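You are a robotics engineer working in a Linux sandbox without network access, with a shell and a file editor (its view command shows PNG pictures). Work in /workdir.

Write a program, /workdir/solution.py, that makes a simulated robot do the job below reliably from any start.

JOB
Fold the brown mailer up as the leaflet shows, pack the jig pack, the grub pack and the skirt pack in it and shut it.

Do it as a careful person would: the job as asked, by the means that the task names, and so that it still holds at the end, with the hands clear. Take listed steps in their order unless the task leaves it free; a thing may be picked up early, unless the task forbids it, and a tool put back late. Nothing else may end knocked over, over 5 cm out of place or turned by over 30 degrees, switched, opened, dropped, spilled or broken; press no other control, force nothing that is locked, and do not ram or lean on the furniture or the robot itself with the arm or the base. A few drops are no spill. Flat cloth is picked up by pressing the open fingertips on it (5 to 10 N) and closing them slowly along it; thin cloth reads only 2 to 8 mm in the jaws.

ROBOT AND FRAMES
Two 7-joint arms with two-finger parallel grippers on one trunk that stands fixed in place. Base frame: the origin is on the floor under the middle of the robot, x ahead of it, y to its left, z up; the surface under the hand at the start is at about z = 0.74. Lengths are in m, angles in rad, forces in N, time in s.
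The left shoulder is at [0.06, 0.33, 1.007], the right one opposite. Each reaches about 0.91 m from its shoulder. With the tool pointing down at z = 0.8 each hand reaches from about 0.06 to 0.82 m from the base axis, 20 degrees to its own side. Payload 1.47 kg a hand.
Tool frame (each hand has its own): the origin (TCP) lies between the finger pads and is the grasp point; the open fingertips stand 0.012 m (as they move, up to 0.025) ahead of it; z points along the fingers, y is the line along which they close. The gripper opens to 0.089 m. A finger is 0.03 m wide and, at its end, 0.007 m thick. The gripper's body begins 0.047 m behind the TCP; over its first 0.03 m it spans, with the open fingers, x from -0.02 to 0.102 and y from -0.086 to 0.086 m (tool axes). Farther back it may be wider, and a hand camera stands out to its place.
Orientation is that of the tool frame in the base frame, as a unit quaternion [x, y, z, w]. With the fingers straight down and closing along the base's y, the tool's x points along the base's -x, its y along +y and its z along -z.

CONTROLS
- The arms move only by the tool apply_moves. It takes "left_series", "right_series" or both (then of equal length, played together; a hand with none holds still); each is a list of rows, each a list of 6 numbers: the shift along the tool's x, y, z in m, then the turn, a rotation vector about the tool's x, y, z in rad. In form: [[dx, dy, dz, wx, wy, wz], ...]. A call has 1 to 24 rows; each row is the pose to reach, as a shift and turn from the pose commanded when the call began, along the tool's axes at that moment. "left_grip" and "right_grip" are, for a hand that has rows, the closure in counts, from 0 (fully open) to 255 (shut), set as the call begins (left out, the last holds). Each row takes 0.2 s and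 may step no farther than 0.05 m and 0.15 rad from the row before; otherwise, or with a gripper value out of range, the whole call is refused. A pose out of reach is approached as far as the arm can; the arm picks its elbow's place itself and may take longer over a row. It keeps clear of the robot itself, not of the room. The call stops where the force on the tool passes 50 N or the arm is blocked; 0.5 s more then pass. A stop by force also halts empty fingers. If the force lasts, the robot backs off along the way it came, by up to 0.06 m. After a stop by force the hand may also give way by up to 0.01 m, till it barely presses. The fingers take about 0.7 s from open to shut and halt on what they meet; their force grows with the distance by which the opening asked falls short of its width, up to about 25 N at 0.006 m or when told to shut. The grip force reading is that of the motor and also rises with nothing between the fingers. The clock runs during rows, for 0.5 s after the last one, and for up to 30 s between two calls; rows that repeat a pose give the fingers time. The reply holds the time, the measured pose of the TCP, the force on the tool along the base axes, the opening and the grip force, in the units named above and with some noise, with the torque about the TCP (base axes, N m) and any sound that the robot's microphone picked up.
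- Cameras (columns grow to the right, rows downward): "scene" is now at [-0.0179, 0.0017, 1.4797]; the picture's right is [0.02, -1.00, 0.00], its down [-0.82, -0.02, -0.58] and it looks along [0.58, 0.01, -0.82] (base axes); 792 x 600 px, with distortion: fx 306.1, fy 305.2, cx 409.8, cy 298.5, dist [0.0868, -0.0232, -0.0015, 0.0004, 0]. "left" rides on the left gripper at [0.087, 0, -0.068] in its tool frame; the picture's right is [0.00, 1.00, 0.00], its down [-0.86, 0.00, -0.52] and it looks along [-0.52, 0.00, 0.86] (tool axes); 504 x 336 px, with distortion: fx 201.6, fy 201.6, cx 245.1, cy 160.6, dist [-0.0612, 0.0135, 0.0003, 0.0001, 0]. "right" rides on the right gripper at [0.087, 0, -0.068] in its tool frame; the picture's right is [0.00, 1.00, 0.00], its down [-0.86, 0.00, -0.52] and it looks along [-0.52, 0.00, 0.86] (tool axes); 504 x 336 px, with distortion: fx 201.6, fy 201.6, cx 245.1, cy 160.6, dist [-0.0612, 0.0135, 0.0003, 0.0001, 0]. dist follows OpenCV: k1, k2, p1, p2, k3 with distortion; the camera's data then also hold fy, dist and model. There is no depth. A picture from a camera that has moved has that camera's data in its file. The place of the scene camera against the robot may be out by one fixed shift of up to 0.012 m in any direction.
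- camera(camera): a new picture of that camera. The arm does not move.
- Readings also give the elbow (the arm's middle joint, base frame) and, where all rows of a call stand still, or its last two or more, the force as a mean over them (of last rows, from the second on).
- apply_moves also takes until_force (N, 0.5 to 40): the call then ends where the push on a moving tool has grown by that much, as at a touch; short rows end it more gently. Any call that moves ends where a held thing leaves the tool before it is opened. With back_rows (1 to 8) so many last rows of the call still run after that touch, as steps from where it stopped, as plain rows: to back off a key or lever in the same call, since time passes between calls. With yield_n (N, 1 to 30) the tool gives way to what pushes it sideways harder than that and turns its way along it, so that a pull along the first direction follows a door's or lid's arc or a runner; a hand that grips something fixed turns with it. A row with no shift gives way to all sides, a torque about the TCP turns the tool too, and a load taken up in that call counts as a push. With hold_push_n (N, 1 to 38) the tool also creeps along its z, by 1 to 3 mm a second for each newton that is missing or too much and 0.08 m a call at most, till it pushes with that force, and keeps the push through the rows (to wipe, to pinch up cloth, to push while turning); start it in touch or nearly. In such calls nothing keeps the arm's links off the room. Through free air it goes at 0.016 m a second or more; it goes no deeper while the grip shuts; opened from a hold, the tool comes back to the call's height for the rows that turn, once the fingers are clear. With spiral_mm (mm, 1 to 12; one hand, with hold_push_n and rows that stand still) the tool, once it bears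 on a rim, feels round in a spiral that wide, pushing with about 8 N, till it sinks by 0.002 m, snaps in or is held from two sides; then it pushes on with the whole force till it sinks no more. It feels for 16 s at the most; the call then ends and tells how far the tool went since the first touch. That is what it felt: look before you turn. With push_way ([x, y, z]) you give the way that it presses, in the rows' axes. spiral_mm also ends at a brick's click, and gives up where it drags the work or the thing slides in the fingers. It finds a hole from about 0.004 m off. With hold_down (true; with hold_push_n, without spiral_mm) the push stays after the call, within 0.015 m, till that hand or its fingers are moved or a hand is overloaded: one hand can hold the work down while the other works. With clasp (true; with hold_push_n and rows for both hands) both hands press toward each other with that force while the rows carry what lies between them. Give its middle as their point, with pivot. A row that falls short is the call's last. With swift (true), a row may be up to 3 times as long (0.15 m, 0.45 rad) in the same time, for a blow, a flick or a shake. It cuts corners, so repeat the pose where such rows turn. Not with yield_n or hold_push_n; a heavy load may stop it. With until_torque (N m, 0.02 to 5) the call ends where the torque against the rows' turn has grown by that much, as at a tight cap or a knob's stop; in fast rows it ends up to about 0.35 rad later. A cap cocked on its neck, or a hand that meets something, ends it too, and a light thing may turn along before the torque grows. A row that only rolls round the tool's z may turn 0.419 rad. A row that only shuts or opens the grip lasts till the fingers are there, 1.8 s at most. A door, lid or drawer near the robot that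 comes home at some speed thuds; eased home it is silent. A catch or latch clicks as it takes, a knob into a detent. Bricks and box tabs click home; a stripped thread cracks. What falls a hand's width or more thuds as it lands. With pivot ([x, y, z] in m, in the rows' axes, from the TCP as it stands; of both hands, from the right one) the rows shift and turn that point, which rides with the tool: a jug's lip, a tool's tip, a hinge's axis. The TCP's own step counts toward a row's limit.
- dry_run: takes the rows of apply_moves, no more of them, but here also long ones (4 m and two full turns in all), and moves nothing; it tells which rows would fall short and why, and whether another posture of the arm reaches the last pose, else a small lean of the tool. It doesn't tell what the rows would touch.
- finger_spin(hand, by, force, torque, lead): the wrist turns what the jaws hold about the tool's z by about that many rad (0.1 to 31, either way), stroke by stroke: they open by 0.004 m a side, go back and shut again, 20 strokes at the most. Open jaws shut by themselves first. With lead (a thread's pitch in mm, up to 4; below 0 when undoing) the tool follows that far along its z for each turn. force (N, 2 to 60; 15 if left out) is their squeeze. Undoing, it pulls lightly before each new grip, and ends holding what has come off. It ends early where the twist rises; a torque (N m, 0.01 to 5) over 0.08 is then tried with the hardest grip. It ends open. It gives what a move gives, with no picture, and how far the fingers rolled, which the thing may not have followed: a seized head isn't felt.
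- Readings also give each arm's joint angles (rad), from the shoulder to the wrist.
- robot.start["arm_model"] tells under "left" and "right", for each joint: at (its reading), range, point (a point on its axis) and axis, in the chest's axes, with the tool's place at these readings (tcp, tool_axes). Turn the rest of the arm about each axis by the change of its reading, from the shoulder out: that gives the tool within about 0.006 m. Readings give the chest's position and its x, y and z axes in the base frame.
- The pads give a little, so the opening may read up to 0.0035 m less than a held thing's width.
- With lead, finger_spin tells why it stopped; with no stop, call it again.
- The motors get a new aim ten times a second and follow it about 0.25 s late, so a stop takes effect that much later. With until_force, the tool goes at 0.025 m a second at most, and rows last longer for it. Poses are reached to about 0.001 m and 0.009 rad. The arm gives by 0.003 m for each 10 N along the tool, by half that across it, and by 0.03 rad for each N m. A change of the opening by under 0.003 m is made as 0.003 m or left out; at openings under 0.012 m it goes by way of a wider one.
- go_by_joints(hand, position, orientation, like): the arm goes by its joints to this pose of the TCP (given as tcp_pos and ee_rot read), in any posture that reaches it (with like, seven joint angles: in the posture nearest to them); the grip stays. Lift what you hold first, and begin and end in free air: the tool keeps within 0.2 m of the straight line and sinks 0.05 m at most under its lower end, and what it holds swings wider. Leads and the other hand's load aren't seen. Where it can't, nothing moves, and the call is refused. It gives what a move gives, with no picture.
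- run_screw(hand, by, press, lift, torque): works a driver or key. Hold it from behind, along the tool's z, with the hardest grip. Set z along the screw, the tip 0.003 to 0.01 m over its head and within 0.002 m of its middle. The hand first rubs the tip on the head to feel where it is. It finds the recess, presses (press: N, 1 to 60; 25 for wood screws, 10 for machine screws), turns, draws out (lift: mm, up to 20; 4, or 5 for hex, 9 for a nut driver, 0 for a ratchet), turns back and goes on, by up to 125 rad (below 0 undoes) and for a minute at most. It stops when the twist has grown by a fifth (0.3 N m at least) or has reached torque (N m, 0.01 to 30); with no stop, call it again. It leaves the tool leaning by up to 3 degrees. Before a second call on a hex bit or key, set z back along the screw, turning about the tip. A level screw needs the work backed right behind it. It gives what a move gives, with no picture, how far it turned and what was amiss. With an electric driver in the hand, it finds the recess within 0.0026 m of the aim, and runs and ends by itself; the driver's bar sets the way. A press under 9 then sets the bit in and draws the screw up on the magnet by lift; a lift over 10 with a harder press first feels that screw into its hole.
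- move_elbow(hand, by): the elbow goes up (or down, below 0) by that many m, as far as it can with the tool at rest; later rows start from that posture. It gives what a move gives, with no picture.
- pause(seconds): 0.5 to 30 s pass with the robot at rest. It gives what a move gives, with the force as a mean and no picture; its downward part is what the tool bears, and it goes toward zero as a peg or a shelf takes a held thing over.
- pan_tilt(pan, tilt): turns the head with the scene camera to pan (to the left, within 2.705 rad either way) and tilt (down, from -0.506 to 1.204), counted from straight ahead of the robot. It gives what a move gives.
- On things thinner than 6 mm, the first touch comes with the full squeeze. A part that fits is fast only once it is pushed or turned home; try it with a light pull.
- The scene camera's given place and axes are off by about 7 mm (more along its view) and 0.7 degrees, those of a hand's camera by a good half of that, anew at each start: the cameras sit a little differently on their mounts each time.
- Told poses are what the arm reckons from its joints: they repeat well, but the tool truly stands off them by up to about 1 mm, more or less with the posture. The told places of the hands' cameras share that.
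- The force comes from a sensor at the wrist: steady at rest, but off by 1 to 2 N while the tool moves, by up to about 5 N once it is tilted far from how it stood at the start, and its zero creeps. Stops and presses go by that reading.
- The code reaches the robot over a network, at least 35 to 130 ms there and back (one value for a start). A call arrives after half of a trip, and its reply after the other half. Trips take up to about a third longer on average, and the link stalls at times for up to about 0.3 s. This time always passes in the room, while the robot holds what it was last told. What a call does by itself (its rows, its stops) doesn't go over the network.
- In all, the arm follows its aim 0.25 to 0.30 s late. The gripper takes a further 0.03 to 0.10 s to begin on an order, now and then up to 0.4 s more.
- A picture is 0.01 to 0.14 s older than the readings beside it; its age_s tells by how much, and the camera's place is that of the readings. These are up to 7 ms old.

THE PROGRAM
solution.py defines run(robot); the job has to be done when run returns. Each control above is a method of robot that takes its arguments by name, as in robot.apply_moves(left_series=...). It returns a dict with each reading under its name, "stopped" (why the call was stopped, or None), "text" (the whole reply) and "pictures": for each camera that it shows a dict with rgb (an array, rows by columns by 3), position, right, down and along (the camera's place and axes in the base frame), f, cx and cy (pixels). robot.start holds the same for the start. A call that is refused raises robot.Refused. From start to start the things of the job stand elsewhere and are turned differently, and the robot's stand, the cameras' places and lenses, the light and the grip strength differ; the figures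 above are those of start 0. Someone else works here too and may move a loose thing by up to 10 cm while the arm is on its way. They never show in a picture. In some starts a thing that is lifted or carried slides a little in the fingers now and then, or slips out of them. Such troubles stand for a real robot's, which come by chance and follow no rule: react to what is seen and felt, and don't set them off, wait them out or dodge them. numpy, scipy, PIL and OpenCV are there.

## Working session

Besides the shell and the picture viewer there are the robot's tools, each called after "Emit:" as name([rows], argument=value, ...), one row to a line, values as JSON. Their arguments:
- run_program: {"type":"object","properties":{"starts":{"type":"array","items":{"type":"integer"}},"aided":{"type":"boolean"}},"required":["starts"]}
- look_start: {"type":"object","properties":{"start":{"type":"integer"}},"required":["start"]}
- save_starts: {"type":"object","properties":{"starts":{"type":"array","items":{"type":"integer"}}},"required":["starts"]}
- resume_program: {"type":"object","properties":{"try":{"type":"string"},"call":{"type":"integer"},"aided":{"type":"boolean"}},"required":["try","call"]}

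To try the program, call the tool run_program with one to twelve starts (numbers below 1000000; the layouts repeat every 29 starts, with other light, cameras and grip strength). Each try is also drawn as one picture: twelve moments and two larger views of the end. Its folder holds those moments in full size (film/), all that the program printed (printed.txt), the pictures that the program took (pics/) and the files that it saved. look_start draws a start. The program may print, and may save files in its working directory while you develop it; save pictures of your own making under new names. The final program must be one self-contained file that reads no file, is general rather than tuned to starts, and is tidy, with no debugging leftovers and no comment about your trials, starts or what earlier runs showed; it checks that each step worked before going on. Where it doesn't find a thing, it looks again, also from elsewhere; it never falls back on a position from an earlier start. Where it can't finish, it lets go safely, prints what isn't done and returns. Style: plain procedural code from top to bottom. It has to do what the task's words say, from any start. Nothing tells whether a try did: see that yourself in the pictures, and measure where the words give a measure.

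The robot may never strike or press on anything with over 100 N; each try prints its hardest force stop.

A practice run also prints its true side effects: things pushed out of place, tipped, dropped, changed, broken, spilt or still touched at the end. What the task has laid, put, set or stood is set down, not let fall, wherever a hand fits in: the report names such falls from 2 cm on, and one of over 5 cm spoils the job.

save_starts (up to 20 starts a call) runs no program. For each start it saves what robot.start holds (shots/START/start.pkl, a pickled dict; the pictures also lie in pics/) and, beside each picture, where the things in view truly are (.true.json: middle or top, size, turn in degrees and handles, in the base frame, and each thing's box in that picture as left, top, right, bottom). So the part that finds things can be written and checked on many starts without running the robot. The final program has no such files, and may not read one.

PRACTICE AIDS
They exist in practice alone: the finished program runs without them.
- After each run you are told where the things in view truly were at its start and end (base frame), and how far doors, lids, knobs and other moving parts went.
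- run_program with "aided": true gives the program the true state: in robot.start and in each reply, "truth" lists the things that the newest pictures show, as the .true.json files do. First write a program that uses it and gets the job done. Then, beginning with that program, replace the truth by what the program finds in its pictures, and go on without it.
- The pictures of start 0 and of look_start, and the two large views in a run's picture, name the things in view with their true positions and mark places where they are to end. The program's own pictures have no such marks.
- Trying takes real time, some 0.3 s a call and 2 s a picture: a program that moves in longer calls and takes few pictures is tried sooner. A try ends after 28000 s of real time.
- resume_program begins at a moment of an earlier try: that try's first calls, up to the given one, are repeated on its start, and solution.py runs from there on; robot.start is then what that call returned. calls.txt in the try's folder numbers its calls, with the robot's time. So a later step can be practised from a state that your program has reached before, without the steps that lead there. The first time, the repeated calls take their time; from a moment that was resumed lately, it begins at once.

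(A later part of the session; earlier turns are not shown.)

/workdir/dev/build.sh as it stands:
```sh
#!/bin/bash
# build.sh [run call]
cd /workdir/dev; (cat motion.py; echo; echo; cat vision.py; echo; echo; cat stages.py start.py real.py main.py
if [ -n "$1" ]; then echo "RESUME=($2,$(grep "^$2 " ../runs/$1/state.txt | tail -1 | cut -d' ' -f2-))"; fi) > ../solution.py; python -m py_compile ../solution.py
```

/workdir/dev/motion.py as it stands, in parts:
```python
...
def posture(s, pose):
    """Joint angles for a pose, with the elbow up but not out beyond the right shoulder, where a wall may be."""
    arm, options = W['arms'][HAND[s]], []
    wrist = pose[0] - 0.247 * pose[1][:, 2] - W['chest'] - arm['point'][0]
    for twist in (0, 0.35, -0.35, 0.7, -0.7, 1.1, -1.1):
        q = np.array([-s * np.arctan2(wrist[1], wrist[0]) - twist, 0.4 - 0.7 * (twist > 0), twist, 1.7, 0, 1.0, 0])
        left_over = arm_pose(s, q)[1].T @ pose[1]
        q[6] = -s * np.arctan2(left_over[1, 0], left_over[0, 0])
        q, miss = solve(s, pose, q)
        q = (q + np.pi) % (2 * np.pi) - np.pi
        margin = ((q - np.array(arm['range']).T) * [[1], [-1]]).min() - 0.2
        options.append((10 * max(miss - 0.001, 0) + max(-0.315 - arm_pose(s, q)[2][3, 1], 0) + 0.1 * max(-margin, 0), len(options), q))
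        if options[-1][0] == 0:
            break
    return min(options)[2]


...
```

```bash
cd /workdir/dev; cat vision.py; cat start.py; cat real.py; cat main.py
```

```text
EAR = np.array([(3, 0), (71, 0), (68, 38), (55, 63), (6, 63), (3, 60)]) / 1000
WING = np.array([(3, 0), (4.5, 11), (9, 21), (15.5, 31), (25, 41), (38, 51), (57, 63.5), (100, 63.5), (122.5, 0)]) / 1000
FLAP = np.array([(0, -92.5), (46, -92.5), (60, -86), (66, -72), (66, 72), (60, 86), (46, 92.5), (0, 92.5)]) / 1000


def oblong(u0, u1, v0, v1):
    return np.array([(u0, v0), (u1, v0), (u1, v1), (u0, v1)])


def blank():
    """The panels as (parent, point of the hinge, its axis, outline); u points to the lid and v to the left."""
    panels = {'floor': (None, (0, 0), (0, 0, 1), oblong(-0.0665, 0.0665, -0.108, 0.108)),
              'front': ('floor', (-0.0665, 0), (0, 1, 0), oblong(-0.0735, 0, -0.105, 0.105)),
              'back': ('floor', (0.0665, 0), (0, -1, 0), oblong(0, 0.0725, -0.105, 0.105)),
              'lid': ('back', (0.0725, 0), (0, -1, 0), oblong(0, 0.130, -0.097, 0.097)),
              'flap': ('lid', (0.130, 0), (0, -1, 0), FLAP)}
    for s, side in HAND.items():
        panels[side + ' front ear'] = ('front', (0, 0.105 * s), (s, 0, 0), EAR * (-1, s))
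        panels[side + ' back ear'] = ('back', (0, 0.105 * s), (s, 0, 0), EAR * (1, s))
        panels[side + ' wing'] = ('lid', (0, 0.097 * s), (s, 0, 0), WING * (1, s))
        panels[side + ' wall'] = ('floor', (0, 0.108 * s), (s, 0, 0), oblong(-0.068, 0.068, 0, 0.073 * s))
        panels[side + ' top'] = (side + ' wall', (0, 0.073 * s), (s, 0, 0), oblong(-0.061, 0.061, 0, 0.007 * s))
        panels[side + ' inner'] = (side + ' top', (0, 0.007 * s), (s, 0, 0), oblong(-0.061, 0.061, 0, 0.072 * s))
    return panels


def rim(outline):
    """Points round an outline, each with its outward direction; corners have none."""
    points = []
    for a, b in zip(outline, np.roll(outline, -1, axis=0)):
        out = unit((b - a)[::-1] * (1, -1))
        out *= np.sign(out @ (a - outline.mean(0)))
        n = int(np.linalg.norm(b - a) / 0.007)
        points += [[(*a, 0), (0, 0, 0)]] + [[(*(a + (b - a) * (k + 0.5) / n), 0), (*out, 0)] for k in range(n)]
    return np.array(points, float)


PANELS = blank()
RIMS = {name: rim(panel[3]) for name, panel in PANELS.items()}
ENDS = np.cumsum([len(points) for points in RIMS.values()])[:-1]


def shape(box, folds):
    """Rim points of the mailer in the base frame, with their outward directions and their panels' normals."""
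    placed, parts = {None: (turn(UP, box[2]), np.array([box[0], box[1], W['table'] + 0.0015]))}, []
    for name, (parent, point, axis, _) in PANELS.items():
        R, p = placed[parent]
        R, p = placed[name] = R @ cv2.Rodrigues(np.radians(folds.get(name, 0.0)) * np.array(axis, float))[0], p + R[:, :2] @ point
        points = RIMS[name] @ R.T
        parts.append((points[:, 0] + p, points[:, 1], np.tile(R[:, 2], (len(points), 1))))
    return [np.vstack(part) for part in zip(*parts)]


def view_of(name, picture):
    """A picture freed of distortion and colour cast, with its pixels sorted into card and table."""
    K = np.array([[picture['f'], 0, picture['cx']], [0, picture['fy'], picture['cy']], [0, 0, 1.0]])
    rgb = cv2.undistort(np.asarray(picture['rgb'], np.float32), K, np.array(picture['dist'], float)) + 1
    smooth = cv2.GaussianBlur(rgb, (0, 0), 0.8)
    if name not in W['tint']:
        red, green, blue = smooth.reshape(-1, 3).T
        greenish = smooth.reshape(-1, 3)[(green ** 2 > 1.27 * red * blue) & (green > 1.04 * red) & (green > 25)]
        if len(greenish) < 3000:
            return None
        W['tint'][name] = np.median(greenish / greenish[:, 1:2], axis=0) / (0.79, 1, 0.86)
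    rgb, smooth = rgb / W['tint'][name].astype(np.float32), smooth / W['tint'][name].astype(np.float32)
    red, green, blue = smooth.transpose(2, 0, 1)
    return dict(name=name, K=K, rgb=rgb, smooth=smooth, position=np.array(picture['position'], float),
                axes=np.array([picture['right'], picture['down'], picture['along']], float),
                card=(red > 1.1 * green) & (red < 1.55 * green) & (blue < 0.83 * green) & (red > 14),
                table=(red < 0.89 * green) & (blue < 0.96 * green) & (blue > 0.68 * green) & (green > 14))


def project(view, points, mounts=None):
    """Pixels and depths of points, with the camera's mounting error taken out."""
    error = (mounts or W['mounts'])[view['name']]
    local = ((points - view['position']) @ view['axes'].T - error[:3]) @ cv2.Rodrigues(error[3:])[0]
    depth = local[..., 2]
    return (local / np.maximum(depth, 0.005)[..., None]) @ view['K'][:2].T, depth


def sample(image, pixels):
    pixels = pixels.astype(np.float32)
    return cv2.remap(image.astype(np.float32), pixels[..., 0], pixels[..., 1], cv2.INTER_LINEAR)


def silhouette(view, points, normals):
    mask = np.zeros(view['card'].shape, np.uint8)
    pixels, depth = project(view, np.stack([points + 0.0015 * normals, points - 0.0015 * normals], axis=1))
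    for panel, ahead in zip(np.split(pixels, ENDS), np.split(depth > 0.02, ENDS)):
        if ahead.sum() > 2:
            cv2.fillConvexPoly(mask, cv2.convexHull((panel[ahead] * 8).round().astype(np.int32)), 1, shift=3)
    return mask > 0


def overlap(views, box, folds):
    """Areas of card and of table that the mailer would cover in the views, in this state."""
    points, _, normals = shape(box, folds)
    areas = np.zeros(2)
    for view in views:
        mask = silhouette(view, points, normals)
        pixel = np.linalg.norm(view['position'] - spot(1, 0.04 * UP)) / view['K'][0, 0]
        areas += [pixel ** 2 * np.count_nonzero(mask & view[kind]) for kind in ('card', 'table')]
    return areas


def match(views, box, folds):
    return overlap(views, box, folds) @ (1, -1)


def climb(views, box, folds):
    """Shift and turn the pose for as long as the mailer's silhouette matches clearly better."""
    best = match(views, box, folds)
    for step in (0.04, 0.02, 0.01):
        while True:
            score, pose = max((match(views, box + nudge, folds), tuple(box + nudge))
                              for nudge in np.vstack([np.eye(3), -np.eye(3)]) * step * (1, 1, 300))
            if score < best + 0.01 * abs(best) + 1e-5:
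                break
            best, box = score, np.array(pose)
    return box


def find_edges(view, points, outward, normals, reach):
    """Where the picture shows the step from card to table near each point of the mailer's silhouette."""
    pixels, depth = project(view, points)
    along = project(view, points + 0.001 * np.cross(normals, outward))[0] - pixels
    across = along[:, ::-1] * (1, -1) / np.maximum(np.linalg.norm(along, axis=1), 1e-9)[:, None]
    across *= np.sign(np.sum(across * (project(view, points + 0.001 * outward)[0] - pixels), axis=1))[:, None]
    face = 0.0015 * np.sign(np.sum(across * (project(view, points + 0.001 * normals)[0] - pixels), axis=1))
    pixels = project(view, points + face[:, None] * normals)[0]
    steps = np.arange(-reach - 3, reach + 3.1, 0.5)
    lines = pixels[:, None] + steps[:, None] * across[:, None]
    covered = sample(silhouette(view, points, normals), pixels[:, None] + np.array([[2.0], [3.0], [4.5]]) * across[:, None])
    card, table = sample(view['card'], lines) > 0.5, sample(view['table'], lines) > 0.5
    step = card[:, :-12] & card[:, 1:-11] & table[:, 11:-1] & table[:, 12:]
    step[:, 1:-1] &= step[:, 2:] | step[:, :-2]
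    use = np.flatnonzero((depth > 0.05) & (np.linalg.norm(along, axis=1) > 0.1) & (covered.max(1) < 0.5) & step.any(1))
    first = np.argmin(np.where(step[use], np.abs(steps[6:-6]), np.inf), axis=1)
    offset, warmth = steps[6 + first], view['rgb'][..., 0] - 0.79 * view['rgb'][..., 1]
    for _ in range(2 if len(use) else 0):
        window = offset[:, None] + np.arange(-3.25, 3.3, 0.5)
        profile = sample(warmth, pixels[use, None] + window[..., None] * across[use, None])
        inside, outside = profile[:, :3].mean(1, keepdims=True), profile[:, -3:].mean(1, keepdims=True)
        offset += 0.5 * np.clip((profile - outside) / np.maximum(inside - outside, 2), 0, 1)[:, 3:-3].sum(1) - 2
    return use, face[use, None], across[use], pixels[use] + offset[:, None] * across[use]


def fit(views, box, folds, loose, cameras=(), reaches=(12, 8, 5, 3, 3)):
    """Fit the pose, the loose folds (name: spread in degrees) and the named cameras' mounts to the edges."""
    def unpack(x):
        mounts = {**W['mounts'], **dict(zip(cameras, x[3 + len(loose):].reshape(-1, 6)))}
        return x[:3], {**folds, **dict(zip(loose, x[3:]))}, mounts

    def misses(x):
        pose, angles, mounts = unpack(x)
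        points, _, normals = shape(pose, angles)
        return np.concatenate([np.sum(across * (project(view, points[use] + face * normals[use], mounts)[0] - found), axis=1)
                               for view, (use, face, across, found) in zip(views, edges)])

    guess = np.r_[box, [folds.get(name, 0.0) for name in loose], np.zeros(6 * len(cameras))]
    spread = np.r_[0.02, 0.02, 10, list(loose.values()), np.tile([0.003] * 3 + [0.004] * 3, len(cameras))]
    x = np.r_[guess[:3 + len(loose)], np.ravel([W['mounts'][name] for name in cameras])]
    for reach in reaches:
        edges = [find_edges(view, *shape(*unpack(x)[:2]), reach) for view in views]
        miss = misses(x)
        J = np.column_stack([(misses(x + 0.01 * nudge) - miss) / 0.01 for nudge in np.diag(spread)])
        change = np.zeros(len(x))
        for _ in range(6):
            weight = 1 / (1 + ((miss + J @ change) / (0.25 * reach)) ** 2) / (0.3 * reach) ** 2
            change = np.linalg.solve(J.T * weight @ J + np.eye(len(x)), (guess - x) / spread - J.T @ (weight * miss))
        x = x + change * spread
        W['mounts'] = unpack(x)[2]
    return *unpack(x)[:2], misses(x)


def from_above(view, kind, xs, ys, z):
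    """One layer of a view, laid out on a level plane."""
    pixels, depth = project(view, np.stack(np.broadcast_arrays(xs[:, None], ys, z), axis=-1))
    pixels[depth < 0.05] = -9
    return sample(view[kind], pixels)


def search_blank(views):
    """Rough pose of the flat blank anywhere on the table."""
    cell, half = 0.006, 60
    xs, ys = np.arange(-0.1, 1.2, cell), np.arange(-0.7, 1.0, cell)
    votes = sum(from_above(view, 'card', xs, ys, W['table']) - from_above(view, 'table', xs, ys, W['table']) for view in views)
    best = (-np.inf, None)
    for yaw in range(-180, 180, 4):
        stencil = np.zeros((2 * half + 1, 2 * half + 1), np.uint8)
        for panel in np.split(shape((0, 0, yaw), {})[0], ENDS):
            cv2.fillConvexPoly(stencil, cv2.convexHull((panel[:, 1::-1] / cell + half).round().astype(np.int32)), 1)
        stencil = 1.5 * stencil - 0.5 * cv2.dilate(stencil, np.ones((7, 7), np.uint8))
        score = cv2.filter2D(np.clip(votes, -1, 1), -1, stencil.astype(np.float32), borderType=cv2.BORDER_CONSTANT)
        i, j = np.unravel_index(score.argmax(), score.shape)
        best = max(best, (score[i, j], (xs[i], ys[j], yaw)))
    return np.array(best[1])


def table_edge(views):
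    """x of the table's front edge, as seen from above by the hand cameras."""
    xs, ys, found = np.arange(0.12, 0.6, 0.001), np.arange(-0.1, 0.5, 0.01), []
    for view in views:
        rgb, green = (from_above(view, kind, xs, ys, W['table']) for kind in ('rgb', 'table'))
        card = from_above(view, 'card', xs, ys, W['table'])
        for k in range(len(ys)):
            i = np.argmax(np.convolve(green[:, k] > 0.5, np.ones(25), 'valid') == 25)
            if i > 20 and rgb[i - 20, k].min() > 8 and green[:i - 8, k].max() < 0.5 and card[i - 20:i, k].max() < 0.5:
                share = rgb[i - 10:i + 11, k] @ (-1, 1, 0)
                share = np.clip((share - share[:3].mean()) / max(share[-3:].mean() - share[:3].mean(), 1), 0, 1)
                found.append(xs[i + 10] + 0.0005 - 0.001 * share.sum())
    return np.median(found) if len(found) > 15 else None


def snapshots(names=('scene', 'left', 'right')):
    wait(0.5)
    views = [view_of(name, W['robot'].camera(camera=name)['pictures'][name]) for name in names]
    return [view for view in views if view]


def well_seen(views, box, folds, miss):
    card, table = overlap(views, box, folds)
    note('fit', len(miss), np.count_nonzero(np.abs(miss) < 1), round(table / max(card, 1e-9), 3))
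    return table < 0.06 * card and np.count_nonzero(np.abs(miss) < 1) > max(50, 0.55 * len(miss))


def look(doubtful=()):
    """Measure the mailer's pose and folds; the doubtful ones may stand at any angle."""
    W['views'] = views = snapshots()
    folds = dict(W['folds'])
    box = climb(views, W['box'], folds)
    for name in 2 * list(doubtful):
        score, angle = max((match(views, box, {**folds, name: a}), a) for a in range(-10, 131, 10))
        if score > 1.015 * match(views, box, folds):
            folds[name] = angle
            box = climb(views, box, folds)
    loose = {name: 8 if name in doubtful else 3 for name in PANELS if name not in W['fixed']}
    box, folds, miss = fit(views, box, folds, loose)
    if not well_seen(views, box, folds, miss):
        raise Setback('the mailer could not be made out')
    W['box'], W['folds'] = box, folds
    seen()


def check_unmoved():
    views = snapshots()
    box = climb(views, W['box'], W['folds'])
    note('unmoved', box - W['box'])
    if match(views, box, W['folds']) > 1.05 * match(views, W['box'], W['folds']):
        raise Setback('the mailer has moved')


def in_box(point):
    return turn(UP, -W['box'][2]) @ (point - spot(1, np.zeros(3)))


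def pack_blobs(view, height):
    """Oblongs of a pack's size and colour as (misfit, middle, direction of the long side, is on the bare table)."""
    cell = 0.0015
    xs, ys = np.arange(0.15, 0.95, cell), np.arange(-0.6, 0.6, cell)
    mask = (from_above(view, 'pack', xs, ys, W['table'] + height) > 0.5).astype(np.uint8)
    mask = cv2.morphologyEx(mask, cv2.MORPH_CLOSE, cv2.getStructuringElement(cv2.MORPH_ELLIPSE, (9, 9)))
    for contour in cv2.findContours(mask, cv2.RETR_EXTERNAL, cv2.CHAIN_APPROX_SIMPLE)[0]:
        corners = cv2.boxPoints(cv2.minAreaRect(contour))[:, ::-1] * cell + (xs[0], ys[0])
        short, long = sorted(np.diff(corners[:3], axis=0), key=np.linalg.norm)
        size = np.array([np.linalg.norm(long), np.linalg.norm(short)])
        if np.all((size > (0.075, 0.034)) & (size < (0.122, 0.072))) and cv2.contourArea(cv2.convexHull(contour)) * cell ** 2 > 0.8 * size.prod():
            middle = np.r_[corners.mean(0), W['table'] + height]
            beside = [middle + np.r_[0.034 * side * unit(short) + k * long, 0] for side in (1, -1) for k in (-0.3, 0, 0.3)]
            bare = sample(view['table'], project(view, np.array([beside]))[0]).mean() > 0.6
            yield np.abs(size - (0.095, 0.046)).sum(), middle, np.degrees(np.arctan2(long[1], long[0])), bare


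def find_pack(views, name):
    """Middle and direction of a pack that lies on the order board, on the table or in the mailer; None if unseen."""
    found = []
    for view in views:
        red, green, blue = view['smooth'].transpose(2, 0, 1)
        view['pack'] = {'jig': (red > 1.43 * green) & (blue < 0.54 * green), 'grub': (red < 0.78 * green) & (blue < 0.68 * green),
                        'skirt': (red < 0.82 * green) & (blue > 1.33 * green)}[name] & (red + green + blue > 30)
        for height in (0.008, 0.011, 0.020):
            for misfit, middle, yaw, bare in pack_blobs(view, height):
                if height == (0.011 if np.all(np.abs(in_box(middle)[:2]) < (0.066, 0.1)) else 0.008 if bare else 0.020):
                    found.append((misfit + 0.02 * np.linalg.norm(view['position'] - middle), middle, yaw))
    return min(found, key=lambda entry: entry[0])[1:] if found else None


def begin(robot):
    W.update(robot=robot, reply=robot.start, arms=robot.start['arm_model'], chest=np.array(robot.start['chest position']), table=0.74,
             heard='', tint={}, mounts={name: np.zeros(6) for name in ('scene', 'left', 'right')},
             folds={name: 0.0 for name in PANELS}, fixed=['floor'], packs={}, carrying=None)
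    W['aim'] = both(measured)


def give_up():
    """Lay a pack that is still held back where it was taken, and take the hands away."""
    back_off()
    if W['carrying']:
        shift(-1, max(0, W['table'] + 0.16 - W['aim'][-1][0][2]) * UP)
        move(-1, shifted(W['carrying'], 0.14 * UP), shifted(W['carrying'], 0.002 * UP), step=0.03)
        shift(-1, 0, width=0.066, rest=2)
        W['carrying'] = None
    stand_back()


def run(robot):
    begin(robot)
    steps = [('finding the blank', survey), ('folding the mailer up', fold_up), ('packing', fill), ('shutting the lid', shut)]
    try:
        while steps:
            steps[0][1]()
            steps.pop(0)
        print('The mailer is folded, packed and shut.')
    except (Setback, robot.Refused) as trouble:
        print(f'Stopped, as {trouble}. Not done: ' + ', '.join(name for name, _ in steps) + '.')
        try:
            give_up()
        except (Setback, robot.Refused) as trouble:
            print(f'The hands could not be taken clear: {trouble}')

np.set_printoptions(precision=4,suppress=True,linewidth=220)
import time
LOG=open('log.txt','w'); T0=time.time()
def say(*a):
    LOG.write(' '.join(str(x) for x in a)+'\n'); LOG.flush()
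QUIET={'hold'}
STATE=open('state.txt','w'); JOINTS=open('joints.txt','w')
def plain(x):
    if isinstance(x,np.ndarray): return ('ARR',x.tolist())
    if isinstance(x,dict): return {k:plain(v) for k,v in x.items()}
    if isinstance(x,(list,tuple)): return type(x)(plain(v) for v in x)
    return x.item() if isinstance(x,np.generic) else x
def arrays(x):
    if isinstance(x,tuple) and len(x)==2 and isinstance(x[0],str) and x[0]=='ARR': return np.array(x[1])
    if isinstance(x,dict): return {k:arrays(v) for k,v in x.items()}
    if isinstance(x,(list,tuple)): return type(x)(arrays(v) for v in x)
    return x
def resume(robot):
    W.update(arrays(RESUME[1])); W.update(robot=Count(robot),arms=MODEL,reply=robot.start,views=[]); W['robot'].n=RESUME[0]
    if 'left_tcp_pos' not in robot.start: wait(0.5)
    note('resumed')
LAST={}; TRUE={}; FRESH=set()
def short(n): return ''.join(w[0] for w in n.split()).upper() if n not in('lid',) else 'lid'
class Enough(Exception): pass
def note(tag,*a):
    if tag in QUIET: return
    ch=[]
    for n,x in TRUE.items():
        if 'now' in x and abs(x['now']-LAST.get(n,0))>0.9: ch.append('%s=%.0f'%(short(n),x['now'])); LAST[n]=x['now']
        if n=='brown mailer' or n.endswith('pack') or n=='order board':
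            pose=(round(x['centre'][0],3),round(x['centre'][1],3),round(x['centre'][2],3),round(x['yaw']+90*(n=='brown mailer')),x['tilt'])
            if n.endswith('pack') and 'brown mailer' in TRUE:
                b=TRUE['brown mailer']; d=turn(UP,-b['yaw']-90)@(np.array(x['centre'])-[*b['centre'][:2],0.74])
                if abs(d[0])<0.08 and abs(d[1])<0.12:
                    pose=(*np.round(d,3).tolist(),round((x['yaw']-b['yaw'])%180-90),x['tilt'])
                    if n in LAST and np.all(np.abs(np.array(pose)-LAST[n])<(0.003,0.003,0.002,3,3)): continue
            if pose!=LAST.get(n): ch.append(n[:3]+str(pose).replace(' ','')); LAST[n]=pose
    STATE.write('%d %r\n'%(W['robot'].n,plain({k:v for k,v in W.items() if k not in('robot','reply','arms','views')}))); STATE.flush()
    for h in('left','right'):
        e=np.round(W['reply'].get(h+'_elbow',LAST.get(h,np.zeros(3))),2)
        if np.abs(e-LAST.get(h,0)).max()>0.12: ch.append('elbow%s%s'%(h[0].upper(),e)); LAST[h]=e
    say('%5.1f'%W['reply']['time_s'],'#%d'%W['robot'].n,tag,*[np.round(x,1) if isinstance(x,np.ndarray) and np.abs(x).max()>0.9 else np.round(x,4) if isinstance(x,float) else x for x in a],' '.join(ch))
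    if tag=='NOT DONE':
        LAST['fails',a[0]]=LAST.get(('fails',a[0]),0)+1
        if LAST['fails',a[0]]>=TRIES: raise Enough
    if tag=='DONE' and (a[0]==UNTIL or W['reply']['time_s']>LIMIT): raise Enough
NAMES={'front':'front wall','back':'back wall','lid':'lid','flap':'tuck flap'}
for h_ in('left','right'): NAMES.update({h_+' front ear':h_+' front ear',h_+' back ear':h_+' back ear',h_+' wing':h_+' lid wing',h_+' wall':h_+' outer wall',h_+' top':h_+' wall top',h_+' inner':h_+' inner wall'})
def seen():
    if 'brown mailer' not in TRUE: return note('seen',W['box'].round(3).tolist(),' '.join('%s %.0f'%(short(v),W['folds'][k]) for k,v in NAMES.items() if abs(W['folds'][k])>6))
    b=TRUE['brown mailer']; e=W['box']-[b['centre'][0],b['centre'][1],b['yaw']+90]
    note('seen',np.round(e*[1000,1000,1],1).tolist(),' '.join('%s %.0f/%.0f'%(short(v),W['folds'][k],TRUE[v]['now']) for k,v in NAMES.items() if v in FRESH and abs(W['folds'][k]-TRUE[v]['now'])>4))
class Count:
    def __init__(s,r): s.r=r; s.n=0; s.start=r.start; s.Refused=r.Refused; s.last=None
    def __getattr__(s,k):
        def f(**kw):
            s.n+=1
            try: r=getattr(s.r,k)(**kw)
            except s.Refused as e: s.n-=1; say('   REFUSED',k,str(e)[:300]); raise
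            if k!='camera' or s.last!='camera': FRESH.clear()
            s.last=k
            if 'left_joint angles' in r: JOINTS.write('%d %s %s\n'%(s.n,k,' '.join('%.3f'%x for h in('left','right') for x in [*r[h+'_joint angles'],*r[h+'_elbow'],*r[h+'_tcp_pos']]))); JOINTS.flush()
            if 'right_elbow' in r and r['right_elbow'][1]<-0.335 and s.n>1: say('   ELBOW #%d'%s.n,r['right_elbow'])
            for x in r.get('truth',[]): n=x['name'].replace('brown mailer ',''); TRUE[n]=x; FRESH.add(n)
            for key,v in r.items():
                if key.split('_',1)[-1] not in('tcp_pos','ee_rot','ft_force','ft_torque','width','grasp_force','joint angles','elbow','mean force') and key not in('taken','text','pictures','truth','time_s','chest position','chest axes','head pan, tilt') and v and 'joints allow' not in key and k!='dry_run': say('   NOTE #%d'%s.n,key,':',str(v)[:200])
            return r
        return f
def err(s):
    p,R=measured(s); p0,R0=W['aim'][s]
    return 'err %s %.1f'%(np.round((p-p0)*1000,1),np.degrees(np.linalg.norm(rotvec(R@R0.T))))
def snap(*cams):
    for c in cams: W['robot'].camera(camera=c)
TRIES=2; UNTIL=None; LIMIT=1100
whole=run
def run(robot):
    try: main(robot)
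    except Setback as e: note('SETBACK',e,force(1),force(-1))
    except Enough: pass
    say('real %.0f s'%(time.time()-T0))
MODEL={'left': {'at': [1.32121, -0.36774, -0.78714, 2.13454, -0.26861, 1.2816, -2.49792], 'range': [[-3.05433, 3.05433], [-2.02458, 2.05949], [-3.05433, 3.05433], [-0.05236, 3.15905], [-3.05433, 3.05433], [-1.65806, 3.10669], [-3.05433, 3.05433]], 'point': [[0.06, 0.33, 0.0], [0.06, 0.33, 0.0], [0.034, 0.4321, 0.2734], [0.0786, 0.4077, 0.2867], [0.37, 0.2135, 0.2611], [0.37, 0.2135, 0.2611], [0.4307, 0.1676, 0.1642]], 'axis': [[0.0, 0.0, -1.0], [0.969, 0.247, 0.0], [0.0888, -0.3484, -0.9331], [0.5207, 0.8149, -0.2547], [-0.7652, 0.5778, 0.2841], [0.6025, 0.7981, -0.0001], [-0.0008, 0.0008, 1.0]], 'slides': [False, False, False, False, False, False, False], 'tcp': [0.4308, 0.1675, 0.0144], 'tool_axes': [[-1.0, 0.003, -0.0008], [0.003, 1.0, -0.0008], [0.0008, -0.0008, -1.0]]}, 'right': {'at': [0.64455, -0.18378, -0.39078, 2.09527, -0.07435, 1.21772, -2.85588], 'range': [[-3.05433, 3.05433], [-2.02458, 2.05949], [-3.05433, 3.05433], [-0.05236, 3.15905], [-3.05433, 3.05433], [-1.65806, 3.10669], [-3.05433, 3.05433]], 'point': [[0.06, -0.33, 0.0], [0.06, -0.33, 0.0], [0.0172, -0.3622, 0.2881], [0.0674, -0.3495, 0.2969], [0.403, -0.257, 0.251], [0.403, -0.257, 0.251], [0.4759, -0.2356, 0.1539]], 'axis': [[0.0, 0.0, 1.0], [-0.6008, 0.7994, 0.0], [-0.1461, -0.1098, 0.9832], [-0.2561, 0.9641, 0.0696], [0.9003, 0.2641, -0.346], [-0.2816, 0.9595, -0.0001], [-0.0001, -0.0002, -1.0]], 'slides': [False, False, False, False, False, False, False], 'tcp': [0.4759, -0.2356, 0.0041], 'tool_axes': [[-1.0, 0.0002, 0.0001], [0.0002, 1.0, -0.0001], [-0.0001, -0.0002, -1.0]]}}
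def main(robot):
    whole(Count(robot))
```

```bash
cd /workdir/dev; cat h.py; cat /tmp/r.sh; cat /tmp/t.py; cat /tmp/flt.py; cat vh.py; ls /tmp/s2_* | head -50; ls ../runs | tail; ls ../runs/048*
```

```text
import sys,os,pickle,time; sys.path.insert(0,'/workdir/dev')
import sim, numpy as np
np.set_printoptions(precision=4,suppress=True,linewidth=220)
MODEL=pickle.load(open('/workdir/shots/1/start.pkl','rb'))['arm_model']
G={}
for f in ('motion','vision','stages','start'): exec(compile(open('/workdir/dev/%s.py'%f).read(),f,'exec'),G)
globals().update({k:v for k,v in G.items() if not k.startswith('__')})
QUIET=set(os.environ.get('Q','hold,table,edge').split(','))
def short(n): return ''.join(w[0] for w in n.split()).upper() if n not in('lid',) else 'lid'
LAST={}
def note(tag,*a):
    if tag in QUIET: return
    r=W['robot']; t=r.truth(); ch=[]
    for x in t:
        if 'now' in x:
            n=x['name'][13:]
            if abs(x['now']-LAST.get(n,0))>1.9: ch.append('%s=%.0f'%(short(n),x['now'])); LAST[n]=x['now']
    for x in t[1:4]:
        pose=(*np.round(np.array(x['centre'])-[*t[0]['centre'][:2],0.74],3).tolist(),round(x['yaw']),round(x['tilt']))
        if abs(pose[1])<0.15 and abs(pose[0])<0.1 and pose!=LAST.get(x['name']): ch.append(x['name'][:3]+str(pose)); LAST[x['name']]=pose
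    b=t[0]; pose=(round(b['centre'][0],3),round(b['centre'][1],3),round(b['yaw']+90,1),b['tilt'])
    if pose!=LAST.get('pose'): ch.append(str(pose)); LAST['pose']=pose
    touched=r.touched()
    if os.environ.get('V') or touched or BAD or tag.isupper() or tag=='seen':
        print('%5.1f'%r.d.time,tag,*[np.round(x,1) if isinstance(x,np.ndarray) and np.abs(x).max()>0.3 else x for x in a],' '.join(ch) if os.environ.get('V') else '','||',touched,*['IK:'+k for k in sorted(BAD)],flush=True); BAD.clear()
G['note']=note
NAMES={'front':'front wall','back':'back wall','lid':'lid','flap':'tuck flap'}
for h_ in('left','right'): NAMES.update({h_+' front ear':h_+' front ear',h_+' back ear':h_+' back ear',h_+' wing':h_+' lid wing',h_+' wall':h_+' outer wall',h_+' top':h_+' wall top',h_+' inner':h_+' inner wall'})
def seen():
    t=W['robot'].truth(); b=t[0]; T={x['name'][13:]:x['now'] for x in t if 'now' in x}
    e=W['box']-[b['centre'][0],b['centre'][1],b['yaw']+90]
    note('seen',np.round(e*[1000,1000,1],1).tolist(),' '.join('%s %.0f/%.0f'%(short(v),W['folds'][k],T[v]) for k,v in NAMES.items() if abs(W['folds'][k]-T[v])>4))
G['seen']=seen
BAD=set(); Q={}
def check(h,p,R,like=None):
    s=1 if h=='left' else -1; rg=np.array(MODEL[h]['range'])
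    if like is not None:
        q=np.array(like); e=np.linalg.norm(arm_pose(s,q)[0]-p)
        if s in Q:
            P=[arm_pose(s,Q[s][0]+(q-Q[s][0])*k/8) for k in range(9)]; y=min(x[2][3,1] for x in P)
            if s==-1 and y<-0.33: BAD.add('swing elbow%.3f'%y)
            dev=max(np.linalg.norm(x[0]-(P[0][0]+(P[-1][0]-P[0][0])*k/8)) for k,x in enumerate(P))
            if dev>0.06: BAD.add('swing dev%.2f'%dev)
    elif s not in Q: q=posture(s,(p,R)); e=0
    elif np.linalg.norm(p-Q[s][1])<0.01 and np.abs(R-Q[s][2]).max()<0.05: return
    else: q,e=solve(s,(p,R),Q[s][0].copy(),range(7))
    Q[s]=(q,p,R); mg=np.minimum(q-rg[:,0],rg[:,1]-q); y=arm_pose(s,q)[2][3,1]
    if s==-1 and y<-0.33: BAD.add('right elbow%.2f'%y)
    if e>1e-3: BAD.add('%s reach'%h); del Q[s]
    elif q[3]<0.75: BAD.add('%s far'%h)
    for i in np.where(mg<0.15)[0]: BAD.add('%s j%d%s'%(h,i+1,'!' if mg[i]<0 else ''))
def sync():
    b=W['robot'].truth()[0]; W['box']=np.array([b['centre'][0],b['centre'][1],b['yaw']+90])
def start(state=None,box=(0.46,0.19,-90),front=0.296,board=(0.446,-0.263,-42),**kw):
    if state: box,front,board,blob,w=pickle.load(open('/tmp/s2_%s.pkl'%state,'rb'))
    r=sim.Robot(dict(box=box,board=board,front=front),model=MODEL,**kw); r.check=check; r.args=(box,front,board)
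    begin(r)
    if state: r.load(blob); W.update(w); W['reply']=r.reply()
    return r
def keep(state): pickle.dump((*W['robot'].args,W['robot'].save(),{k:v for k,v in W.items() if k!='robot'}),open('/tmp/s2_%s.pkl'%state,'wb'))
def err(s):
    p,R=measured(s); p0,R0=W['aim'][s]
    return 'err mm %s'%(np.round((p-p0)*1000,1))
G['err']=err
def keeping(tag):
    old=G['persist']
    def persist(what,*a,**k):
        keep(tag+'_'+what.replace(' ','_')); old(what,*a,**k)
    G['persist']=persist
cd /workdir/dev; PYTHONPATH=$PYTHONPATH:. python "${1:-/tmp/t.py}" "${@:2}"
from h import *
L={'9':((.573,.24,-78),.396,(.694,-.254,-172)),'15':((.461,.234,-61),.246,(.398,-.241,-103)),'0':((.48,.195,-107),.296,(.423,-.315,11)),'14':((.602,.224,-144),.346,(.523,-.327,97))}
k=sys.argv[1]
r=start(box=L[k][0],front=L[k][1],board=L[k][2]); keeping(k)
survey(); print(W['edge']); fold_up(); fill(); note('END')
import sys,re
for l in open(sys.argv[1]):
    l=l.rstrip()
    if '||' not in l: print(l[:200]); continue
    a,b=l.split('||'); ik=re.findall(r'IK:\w+ \S+',b); b=b.split('IK:')[0]
    c=[x.strip() for x in b.split(',') if x.strip()]
    c=[x for x in c if (x.endswith('N') and not ' tip' in x) or (re.search(r'~[0-2]mm',x) and 'wall' not in x) or (x.endswith('N') and re.search('leaflet|board|platform',x))]
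    ik=[x for x in ik if not x.endswith('~0')]
    if c or ik or re.search('seen|TROUBLE|NOT DONE',a): print(a[:120],'||',', '.join(c),*ik)
import sys,glob,json,time,os; sys.path.insert(0,'/workdir/dev')
import vis
for f in ('motion','vision'): exec(compile(open('/workdir/dev/%s.py'%f).read(),f,'exec'))
np.set_printoptions(precision=4,suppress=True,linewidth=220)
def reset(): W.update(table=0.74,tint={},mounts={n:np.zeros(6) for n in('scene','left','right')})
def V(f): v=view_of(f.split('_')[-1][:-4],vis.load(f)); v and v.update(file=f); return v
def truth0(n): return {x['name']:x for x in json.load(open(f'/workdir/shots/{n}/pics/000_scene.true.json'))['things']}
def draw(view,box,folds,scale=2,crop=True):
    im=cv2.resize(np.clip(255*(view['rgb'][:,:,::-1]/255)**0.7,0,255).astype(np.uint8),None,fx=scale,fy=scale,interpolation=cv2.INTER_CUBIC)
    S=shape(box,folds); px,d=project(view,S[0])
    for p in px[d>0.02]: cv2.circle(im,tuple(((p+0.5)*scale).astype(int)),1,(255,255,0),-1)
    for p in find_edges(view,*S,3)[3]: cv2.circle(im,tuple(((p+0.5)*scale).astype(int)),1,(0,0,255),-1)
    if view['name']=='scene':
        c=np.clip(project(view,np.r_[box[:2],0.8])[0],(126,84),(792-126,600-84)); im=cv2.resize(im[int((c[1]-84)*scale):int((c[1]+84)*scale),int((c[0]-126)*scale):int((c[0]+126)*scale)],(round(504*scale),round(336*scale)))
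    return im
def show(ims,cols=3):
    ims=ims+[ims[0]*0]*(-len(ims)%cols); cv2.imwrite('/tmp/s.png',np.vstack([np.hstack(ims[i:i+cols]) for i in range(0,len(ims),cols)]))
/tmp/s2_0_crease_the_tuck_flap.pkl
/tmp/s2_0_fold_the_back_wall.pkl
/tmp/s2_0_fold_the_front_wall.pkl
/tmp/s2_0_fold_the_left_ears_in.pkl
/tmp/s2_0_fold_the_left_side_wall.pkl
/tmp/s2_0_fold_the_right_ears_in.pkl
/tmp/s2_0_fold_the_right_side_wall.pkl
/tmp/s2_0_fold_the_tuck_flap.pkl
/tmp/s2_0_fold_the_wings_of_the_lid.pkl
/tmp/s2_0_pack_the_grub_pack.pkl
/tmp/s2_0_pack_the_jig_pack.pkl
/tmp/s2_0_pack_the_skirt_pack.pkl
/tmp/s2_0_raise_the_back_wall.pkl
/tmp/s2_0_shut_the_lid.pkl
/tmp/s2_15_crease_the_tuck_flap.pkl
/tmp/s2_15_fold_the_back_wall.pkl
/tmp/s2_15_fold_the_front_wall.pkl
/tmp/s2_15_fold_the_left_ears_in.pkl
/tmp/s2_15_fold_the_left_side_wall.pkl
/tmp/s2_15_fold_the_right_ears_in.pkl
/tmp/s2_15_fold_the_right_side_wall.pkl
/tmp/s2_15_fold_the_tuck_flap.pkl
/tmp/s2_15_fold_the_wings_of_the_lid.pkl
/tmp/s2_15_pack_the_grub_pack.pkl
/tmp/s2_15_pack_the_jig_pack.pkl
/tmp/s2_15_pack_the_skirt_pack.pkl
/tmp/s2_15_raise_the_back_wall.pkl
/tmp/s2_15_shut_the_lid.pkl
/tmp/s2_9_fold_the_back_wall.pkl
/tmp/s2_9_fold_the_front_wall.pkl
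/tmp/s2_9_fold_the_left_ears_in.pkl
/tmp/s2_9_fold_the_left_side_wall.pkl
/tmp/s2_9_fold_the_right_ears_in.pkl
/tmp/s2_9_fold_the_right_side_wall.pkl
/tmp/s2_9_pack_the_grub_pack.pkl
/tmp/s2_9_pack_the_jig_pack.pkl
/tmp/s2_9_pack_the_skirt_pack.pkl
/tmp/s2_9_raise_the_back_wall.pkl
047_start18
047_start2
047_start3
047_start6
048_start0
048_start14
048_start15
048_start2
048_start5
048_start9
../runs/048_start0:
calls.txt
film
film.png
log.txt
pics
printed.txt
solution.py
state.txt

../runs/048_start14:
calls.txt
film
film.png
log.txt
pics
printed.txt
solution.py
state.txt

../runs/048_start15:
calls.txt
film
film.png
log.txt
pics
printed.txt
solution.py
state.txt

../runs/048_start2:
calls.txt
film
film.png
log.txt
pics
printed.txt
solution.py
state.txt

../runs/048_start5:
calls.txt
film
film.png
log.txt
pics
printed.txt
solution.py
state.txt

../runs/048_start9:
calls.txt
film
film.png
log.txt
pics
printed.txt
solution.py
state.txt
```

```bash
cd /workdir/dev; sed -i 's/max(-0.315 - arm_pose/max(-0.30 - arm_pose/' motion.py; ./build.sh; cat ../runs/048_start9/log.txt | cut -c1-200 | tail -70
```

```text
105.2 #78 seen [0.5, -0.4, -0.2]  
105.2 #78 DONE fold the front wall 
111.6 #83 unmoved [0. 0. 0.] 
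115.4 #85 gripped [-0.19  0.07  0.27] 0.0027 bro(0.502,0.192,0.742,1,0) FW=81
120.2 #88 carried [-0.9  0.3  3.5] 0.0027 bro(0.503,0.171,0.742,20,0) FW=90
121.3 #92 fit 439 406 0.001 bro(0.503,0.171,0.741,20,0)
121.3 #92 seen [0.7, -1.0, -0.2]  
129.4 #95 tilted [-0.41 -0.17  0.04] bro(0.504,0.166,0.79,20,13) FW=86 RWT=1 ROW=3 elbowL[0.32 0.46 1.08]
133.0 #97 level [ 0.1  1.4 -0.8] [-0.5 -1.1  2.7] bro(0.504,0.17,0.747,19,5) FW=95 RIW=1 BW=2 ROW=1 LLW=1 lid=2
142.9 #105 unmoved [0. 0. 0.] bro(0.502,0.168,0.747,19,5) FW=83 RLW=1
148.4 #108 holding [ 0.6  1.2 -1.1] bro(0.503,0.168,0.741,18,0) BW=7 lid=5
154.8 #110 back up [ 0.2  5.2 -1.9] [-1.7 -3.2 15.9] bro(0.507,0.168,0.746,17,2) BW=93 ROW=2 lid=8 elbowL[0.11 0.34 1.3 ]
157.4 #111 back released bro(0.509,0.167,0.741,16,0) BW=38 ROW=0 lid=0 elbowL[0.29 0.47 1.14]
168.4 #120 fit 634 600 0.001 bro(0.507,0.168,0.742,15,0) TF=1 elbowL[0.08 0.33 1.3 ]
168.4 #120 seen [1.0, -0.2, 0.1]  
168.4 #120 DONE raise the back wall 
171.4 #125 unmoved [0. 0. 0.] 
185.6 #131 back 105 [0.44 0.88 0.52] bro(0.497,0.165,0.742,18,0) RWT=-0 BW=100 lid=7
189.8 #132 overbend 131.7 [ 1.4 -0.2  3. ] bro(0.496,0.165,0.741,18,0) BW=125 lid=1
191.2 #133 overbend 134.7 [1.  0.  3.5] BW=128
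192.6 #134 overbend 138.4 [ 1.2 -0.5  4. ] BW=130
194.0 #135 overbend 142.7 [ 1.1 -0.2  5.3] BW=134
195.2 #136 overbend 143.5 [1.  0.9 6.1] 
199.7 #137 held LBE=-2 BW=136 RBE=-2
203.7 #138 back wall bro(0.49,0.163,0.741,20,0) RIW=0 elbowL[0.26 0.46 1.19]
214.3 #147 fit 518 492 0.002 elbowL[0.08 0.34 1.3 ]
214.3 #147 seen [0.2, -0.7, -0.7]  
214.3 #147 DONE fold the back wall 
221.0 #152 unmoved [0. 0. 0.] BW=75
224.8 #154 gripped [-0.11 -0.04  0.44] 0.0031 bro(0.491,0.163,0.742,19,0) FW=79 BW=74
230.8 #158 carried [-0.6  0.7  2.3] 0.0027 bro(0.501,0.191,0.741,0,0) FW=90 BW=70
231.9 #162 fit 422 396 0.001 bro(0.501,0.191,0.742,0,0)
231.9 #162 seen [0.4, -2.1, 0.0]  
241.4 #165 ear in [-0.73  0.78  0.06] bro(0.503,0.189,0.741,0,0) LBE=152 elbowL[0.25 0.4  1.23]
243.4 #166 ear LBE=84
249.8 #168 ear in [ 0.46  0.6  -0.21] LFE=167
252.6 #169 ear LFE=93
265.6 #179 fit 604 560 0.002 bro(0.502,0.19,0.741,0,0) FW=84 elbowL[0.08 0.33 1.3 ]
265.6 #179 seen [1.0, -0.9, -0.5] LFE 88/93 
265.6 #179 DONE fold the left ears in 
272.1 #184 unmoved [0. 0. 0.] 
275.9 #186 gripped [-0.32  0.05  0.15] 0.0027 bro(0.502,0.19,0.742,0,0) FW=81
280.7 #189 carried [-0.6  0.6  3.6] 0.0027 bro(0.5,0.251,0.741,0,0) FW=90 BW=69
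281.8 #193 fit 405 368 0.001 bro(0.5,0.251,0.742,0,0)
281.8 #193 seen [0.3, -0.8, -0.3] LFE 88/93 
291.1 #196 ear in [-1.1 -0.4  0.6] bro(0.5,0.251,0.741,0,0) RBE=154
293.2 #197 ear RBE=85
299.6 #199 ear in [ 0.26 -0.01  0.79] bro(0.5,0.252,0.741,0,0) RFE=162
301.8 #200 ear bro(0.5,0.251,0.741,0,0) RFE=90
313.7 #210 fit 616 599 0.001 bro(0.5,0.25,0.741,0,0) FW=84
313.7 #210 seen [0.4, -0.8, -0.4] LFE 88/92 
313.7 #210 DONE fold the right ears in 
320.0 #215 unmoved [0. 0. 0.] 
323.8 #217 gripped [ 0.13 -0.03  0.44] 0.0027 bro(0.499,0.25,0.741,0,0) FW=82
329.6 #221 carried [-0.6  0.8  2.8] 0.0027 bro(0.5,0.25,0.742,0,0) FW=90
330.6 #225 fit 431 399 0.001 
330.6 #225 seen [0.4, -0.8, -0.6] LFE 88/92 
334.8 #227 rolled [-0.4  0.2 -0.1] bro(0.499,0.251,0.765,0,10) LOW=6 FW=84
337.0 #228 under [-0.59 -0.03  0.59] ROW=-2
339.2 #229 level [-0.51 -0.28 -0.21] [-1.5  0.1  5. ] bro(0.5,0.25,0.742,0,0) LOW=1 FW=90 RIW=4 RWT=5 ROW=9
342.4 #230 wall up [-0.62 -0.62  0.14] bro(0.501,0.251,0.742,0,0) RIW=6 RWT=7 ROW=85 RBE=87
344.1 #231 wall free [-0.3 -0.4  0.7] bro(0.5,0.25,0.742,0,0) RIW=1 RWT=1 ROW=39
348.6 #233 wall up [-0.4 -1.   0.5] err [-0.3 -0.4  0.1] 0.3 0.0694 RIW=3 RWT=4 ROW=84
352.3 #234 over [-1.7  1.4 11. ] err [-0.7  5.5  8.2] 1.3 0.0733 bro(0.501,0.252,0.741,0,0) RIW=80 RWT=22 ROW=88 RBE=89
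353.9 #235 down 30 [-2.  -0.1 14.3] err [0.7 3.3 9.4] 0.7 0.0581 bro(0.501,0.251,0.741,1,0) RIW=89 RWT=15
355.7 #236 down 45 [ 0.7  0.9 15.4] err [ 1.9 -1.1  7.4] 0.2 0.0495 bro(0.501,0.25,0.741,0,0) RIW=84 RWT=18 elbowR[ 0.22 -0.09  1.08]
   NOTE #237 right hand out of reach, approached as far as the arm can : row 2 (row 2: the arm is stretched; short by 0.003 m and 0.035 rad)
356.8 #237 TROUBLE right hand out of reach, approached as far as the arm can: row 2 (row 2: the arm is stretched; short by 0.003 m and 0.035 rad) bro(0.5,0.251,0.741,0,0) RIW=75 RWT=24
   NOTE #242 right hand out of reach, approached as far as the arm can : row 2 (row 2: the arm is stretched; short by 0.019 m and 0.0 rad)
real 867 s
```

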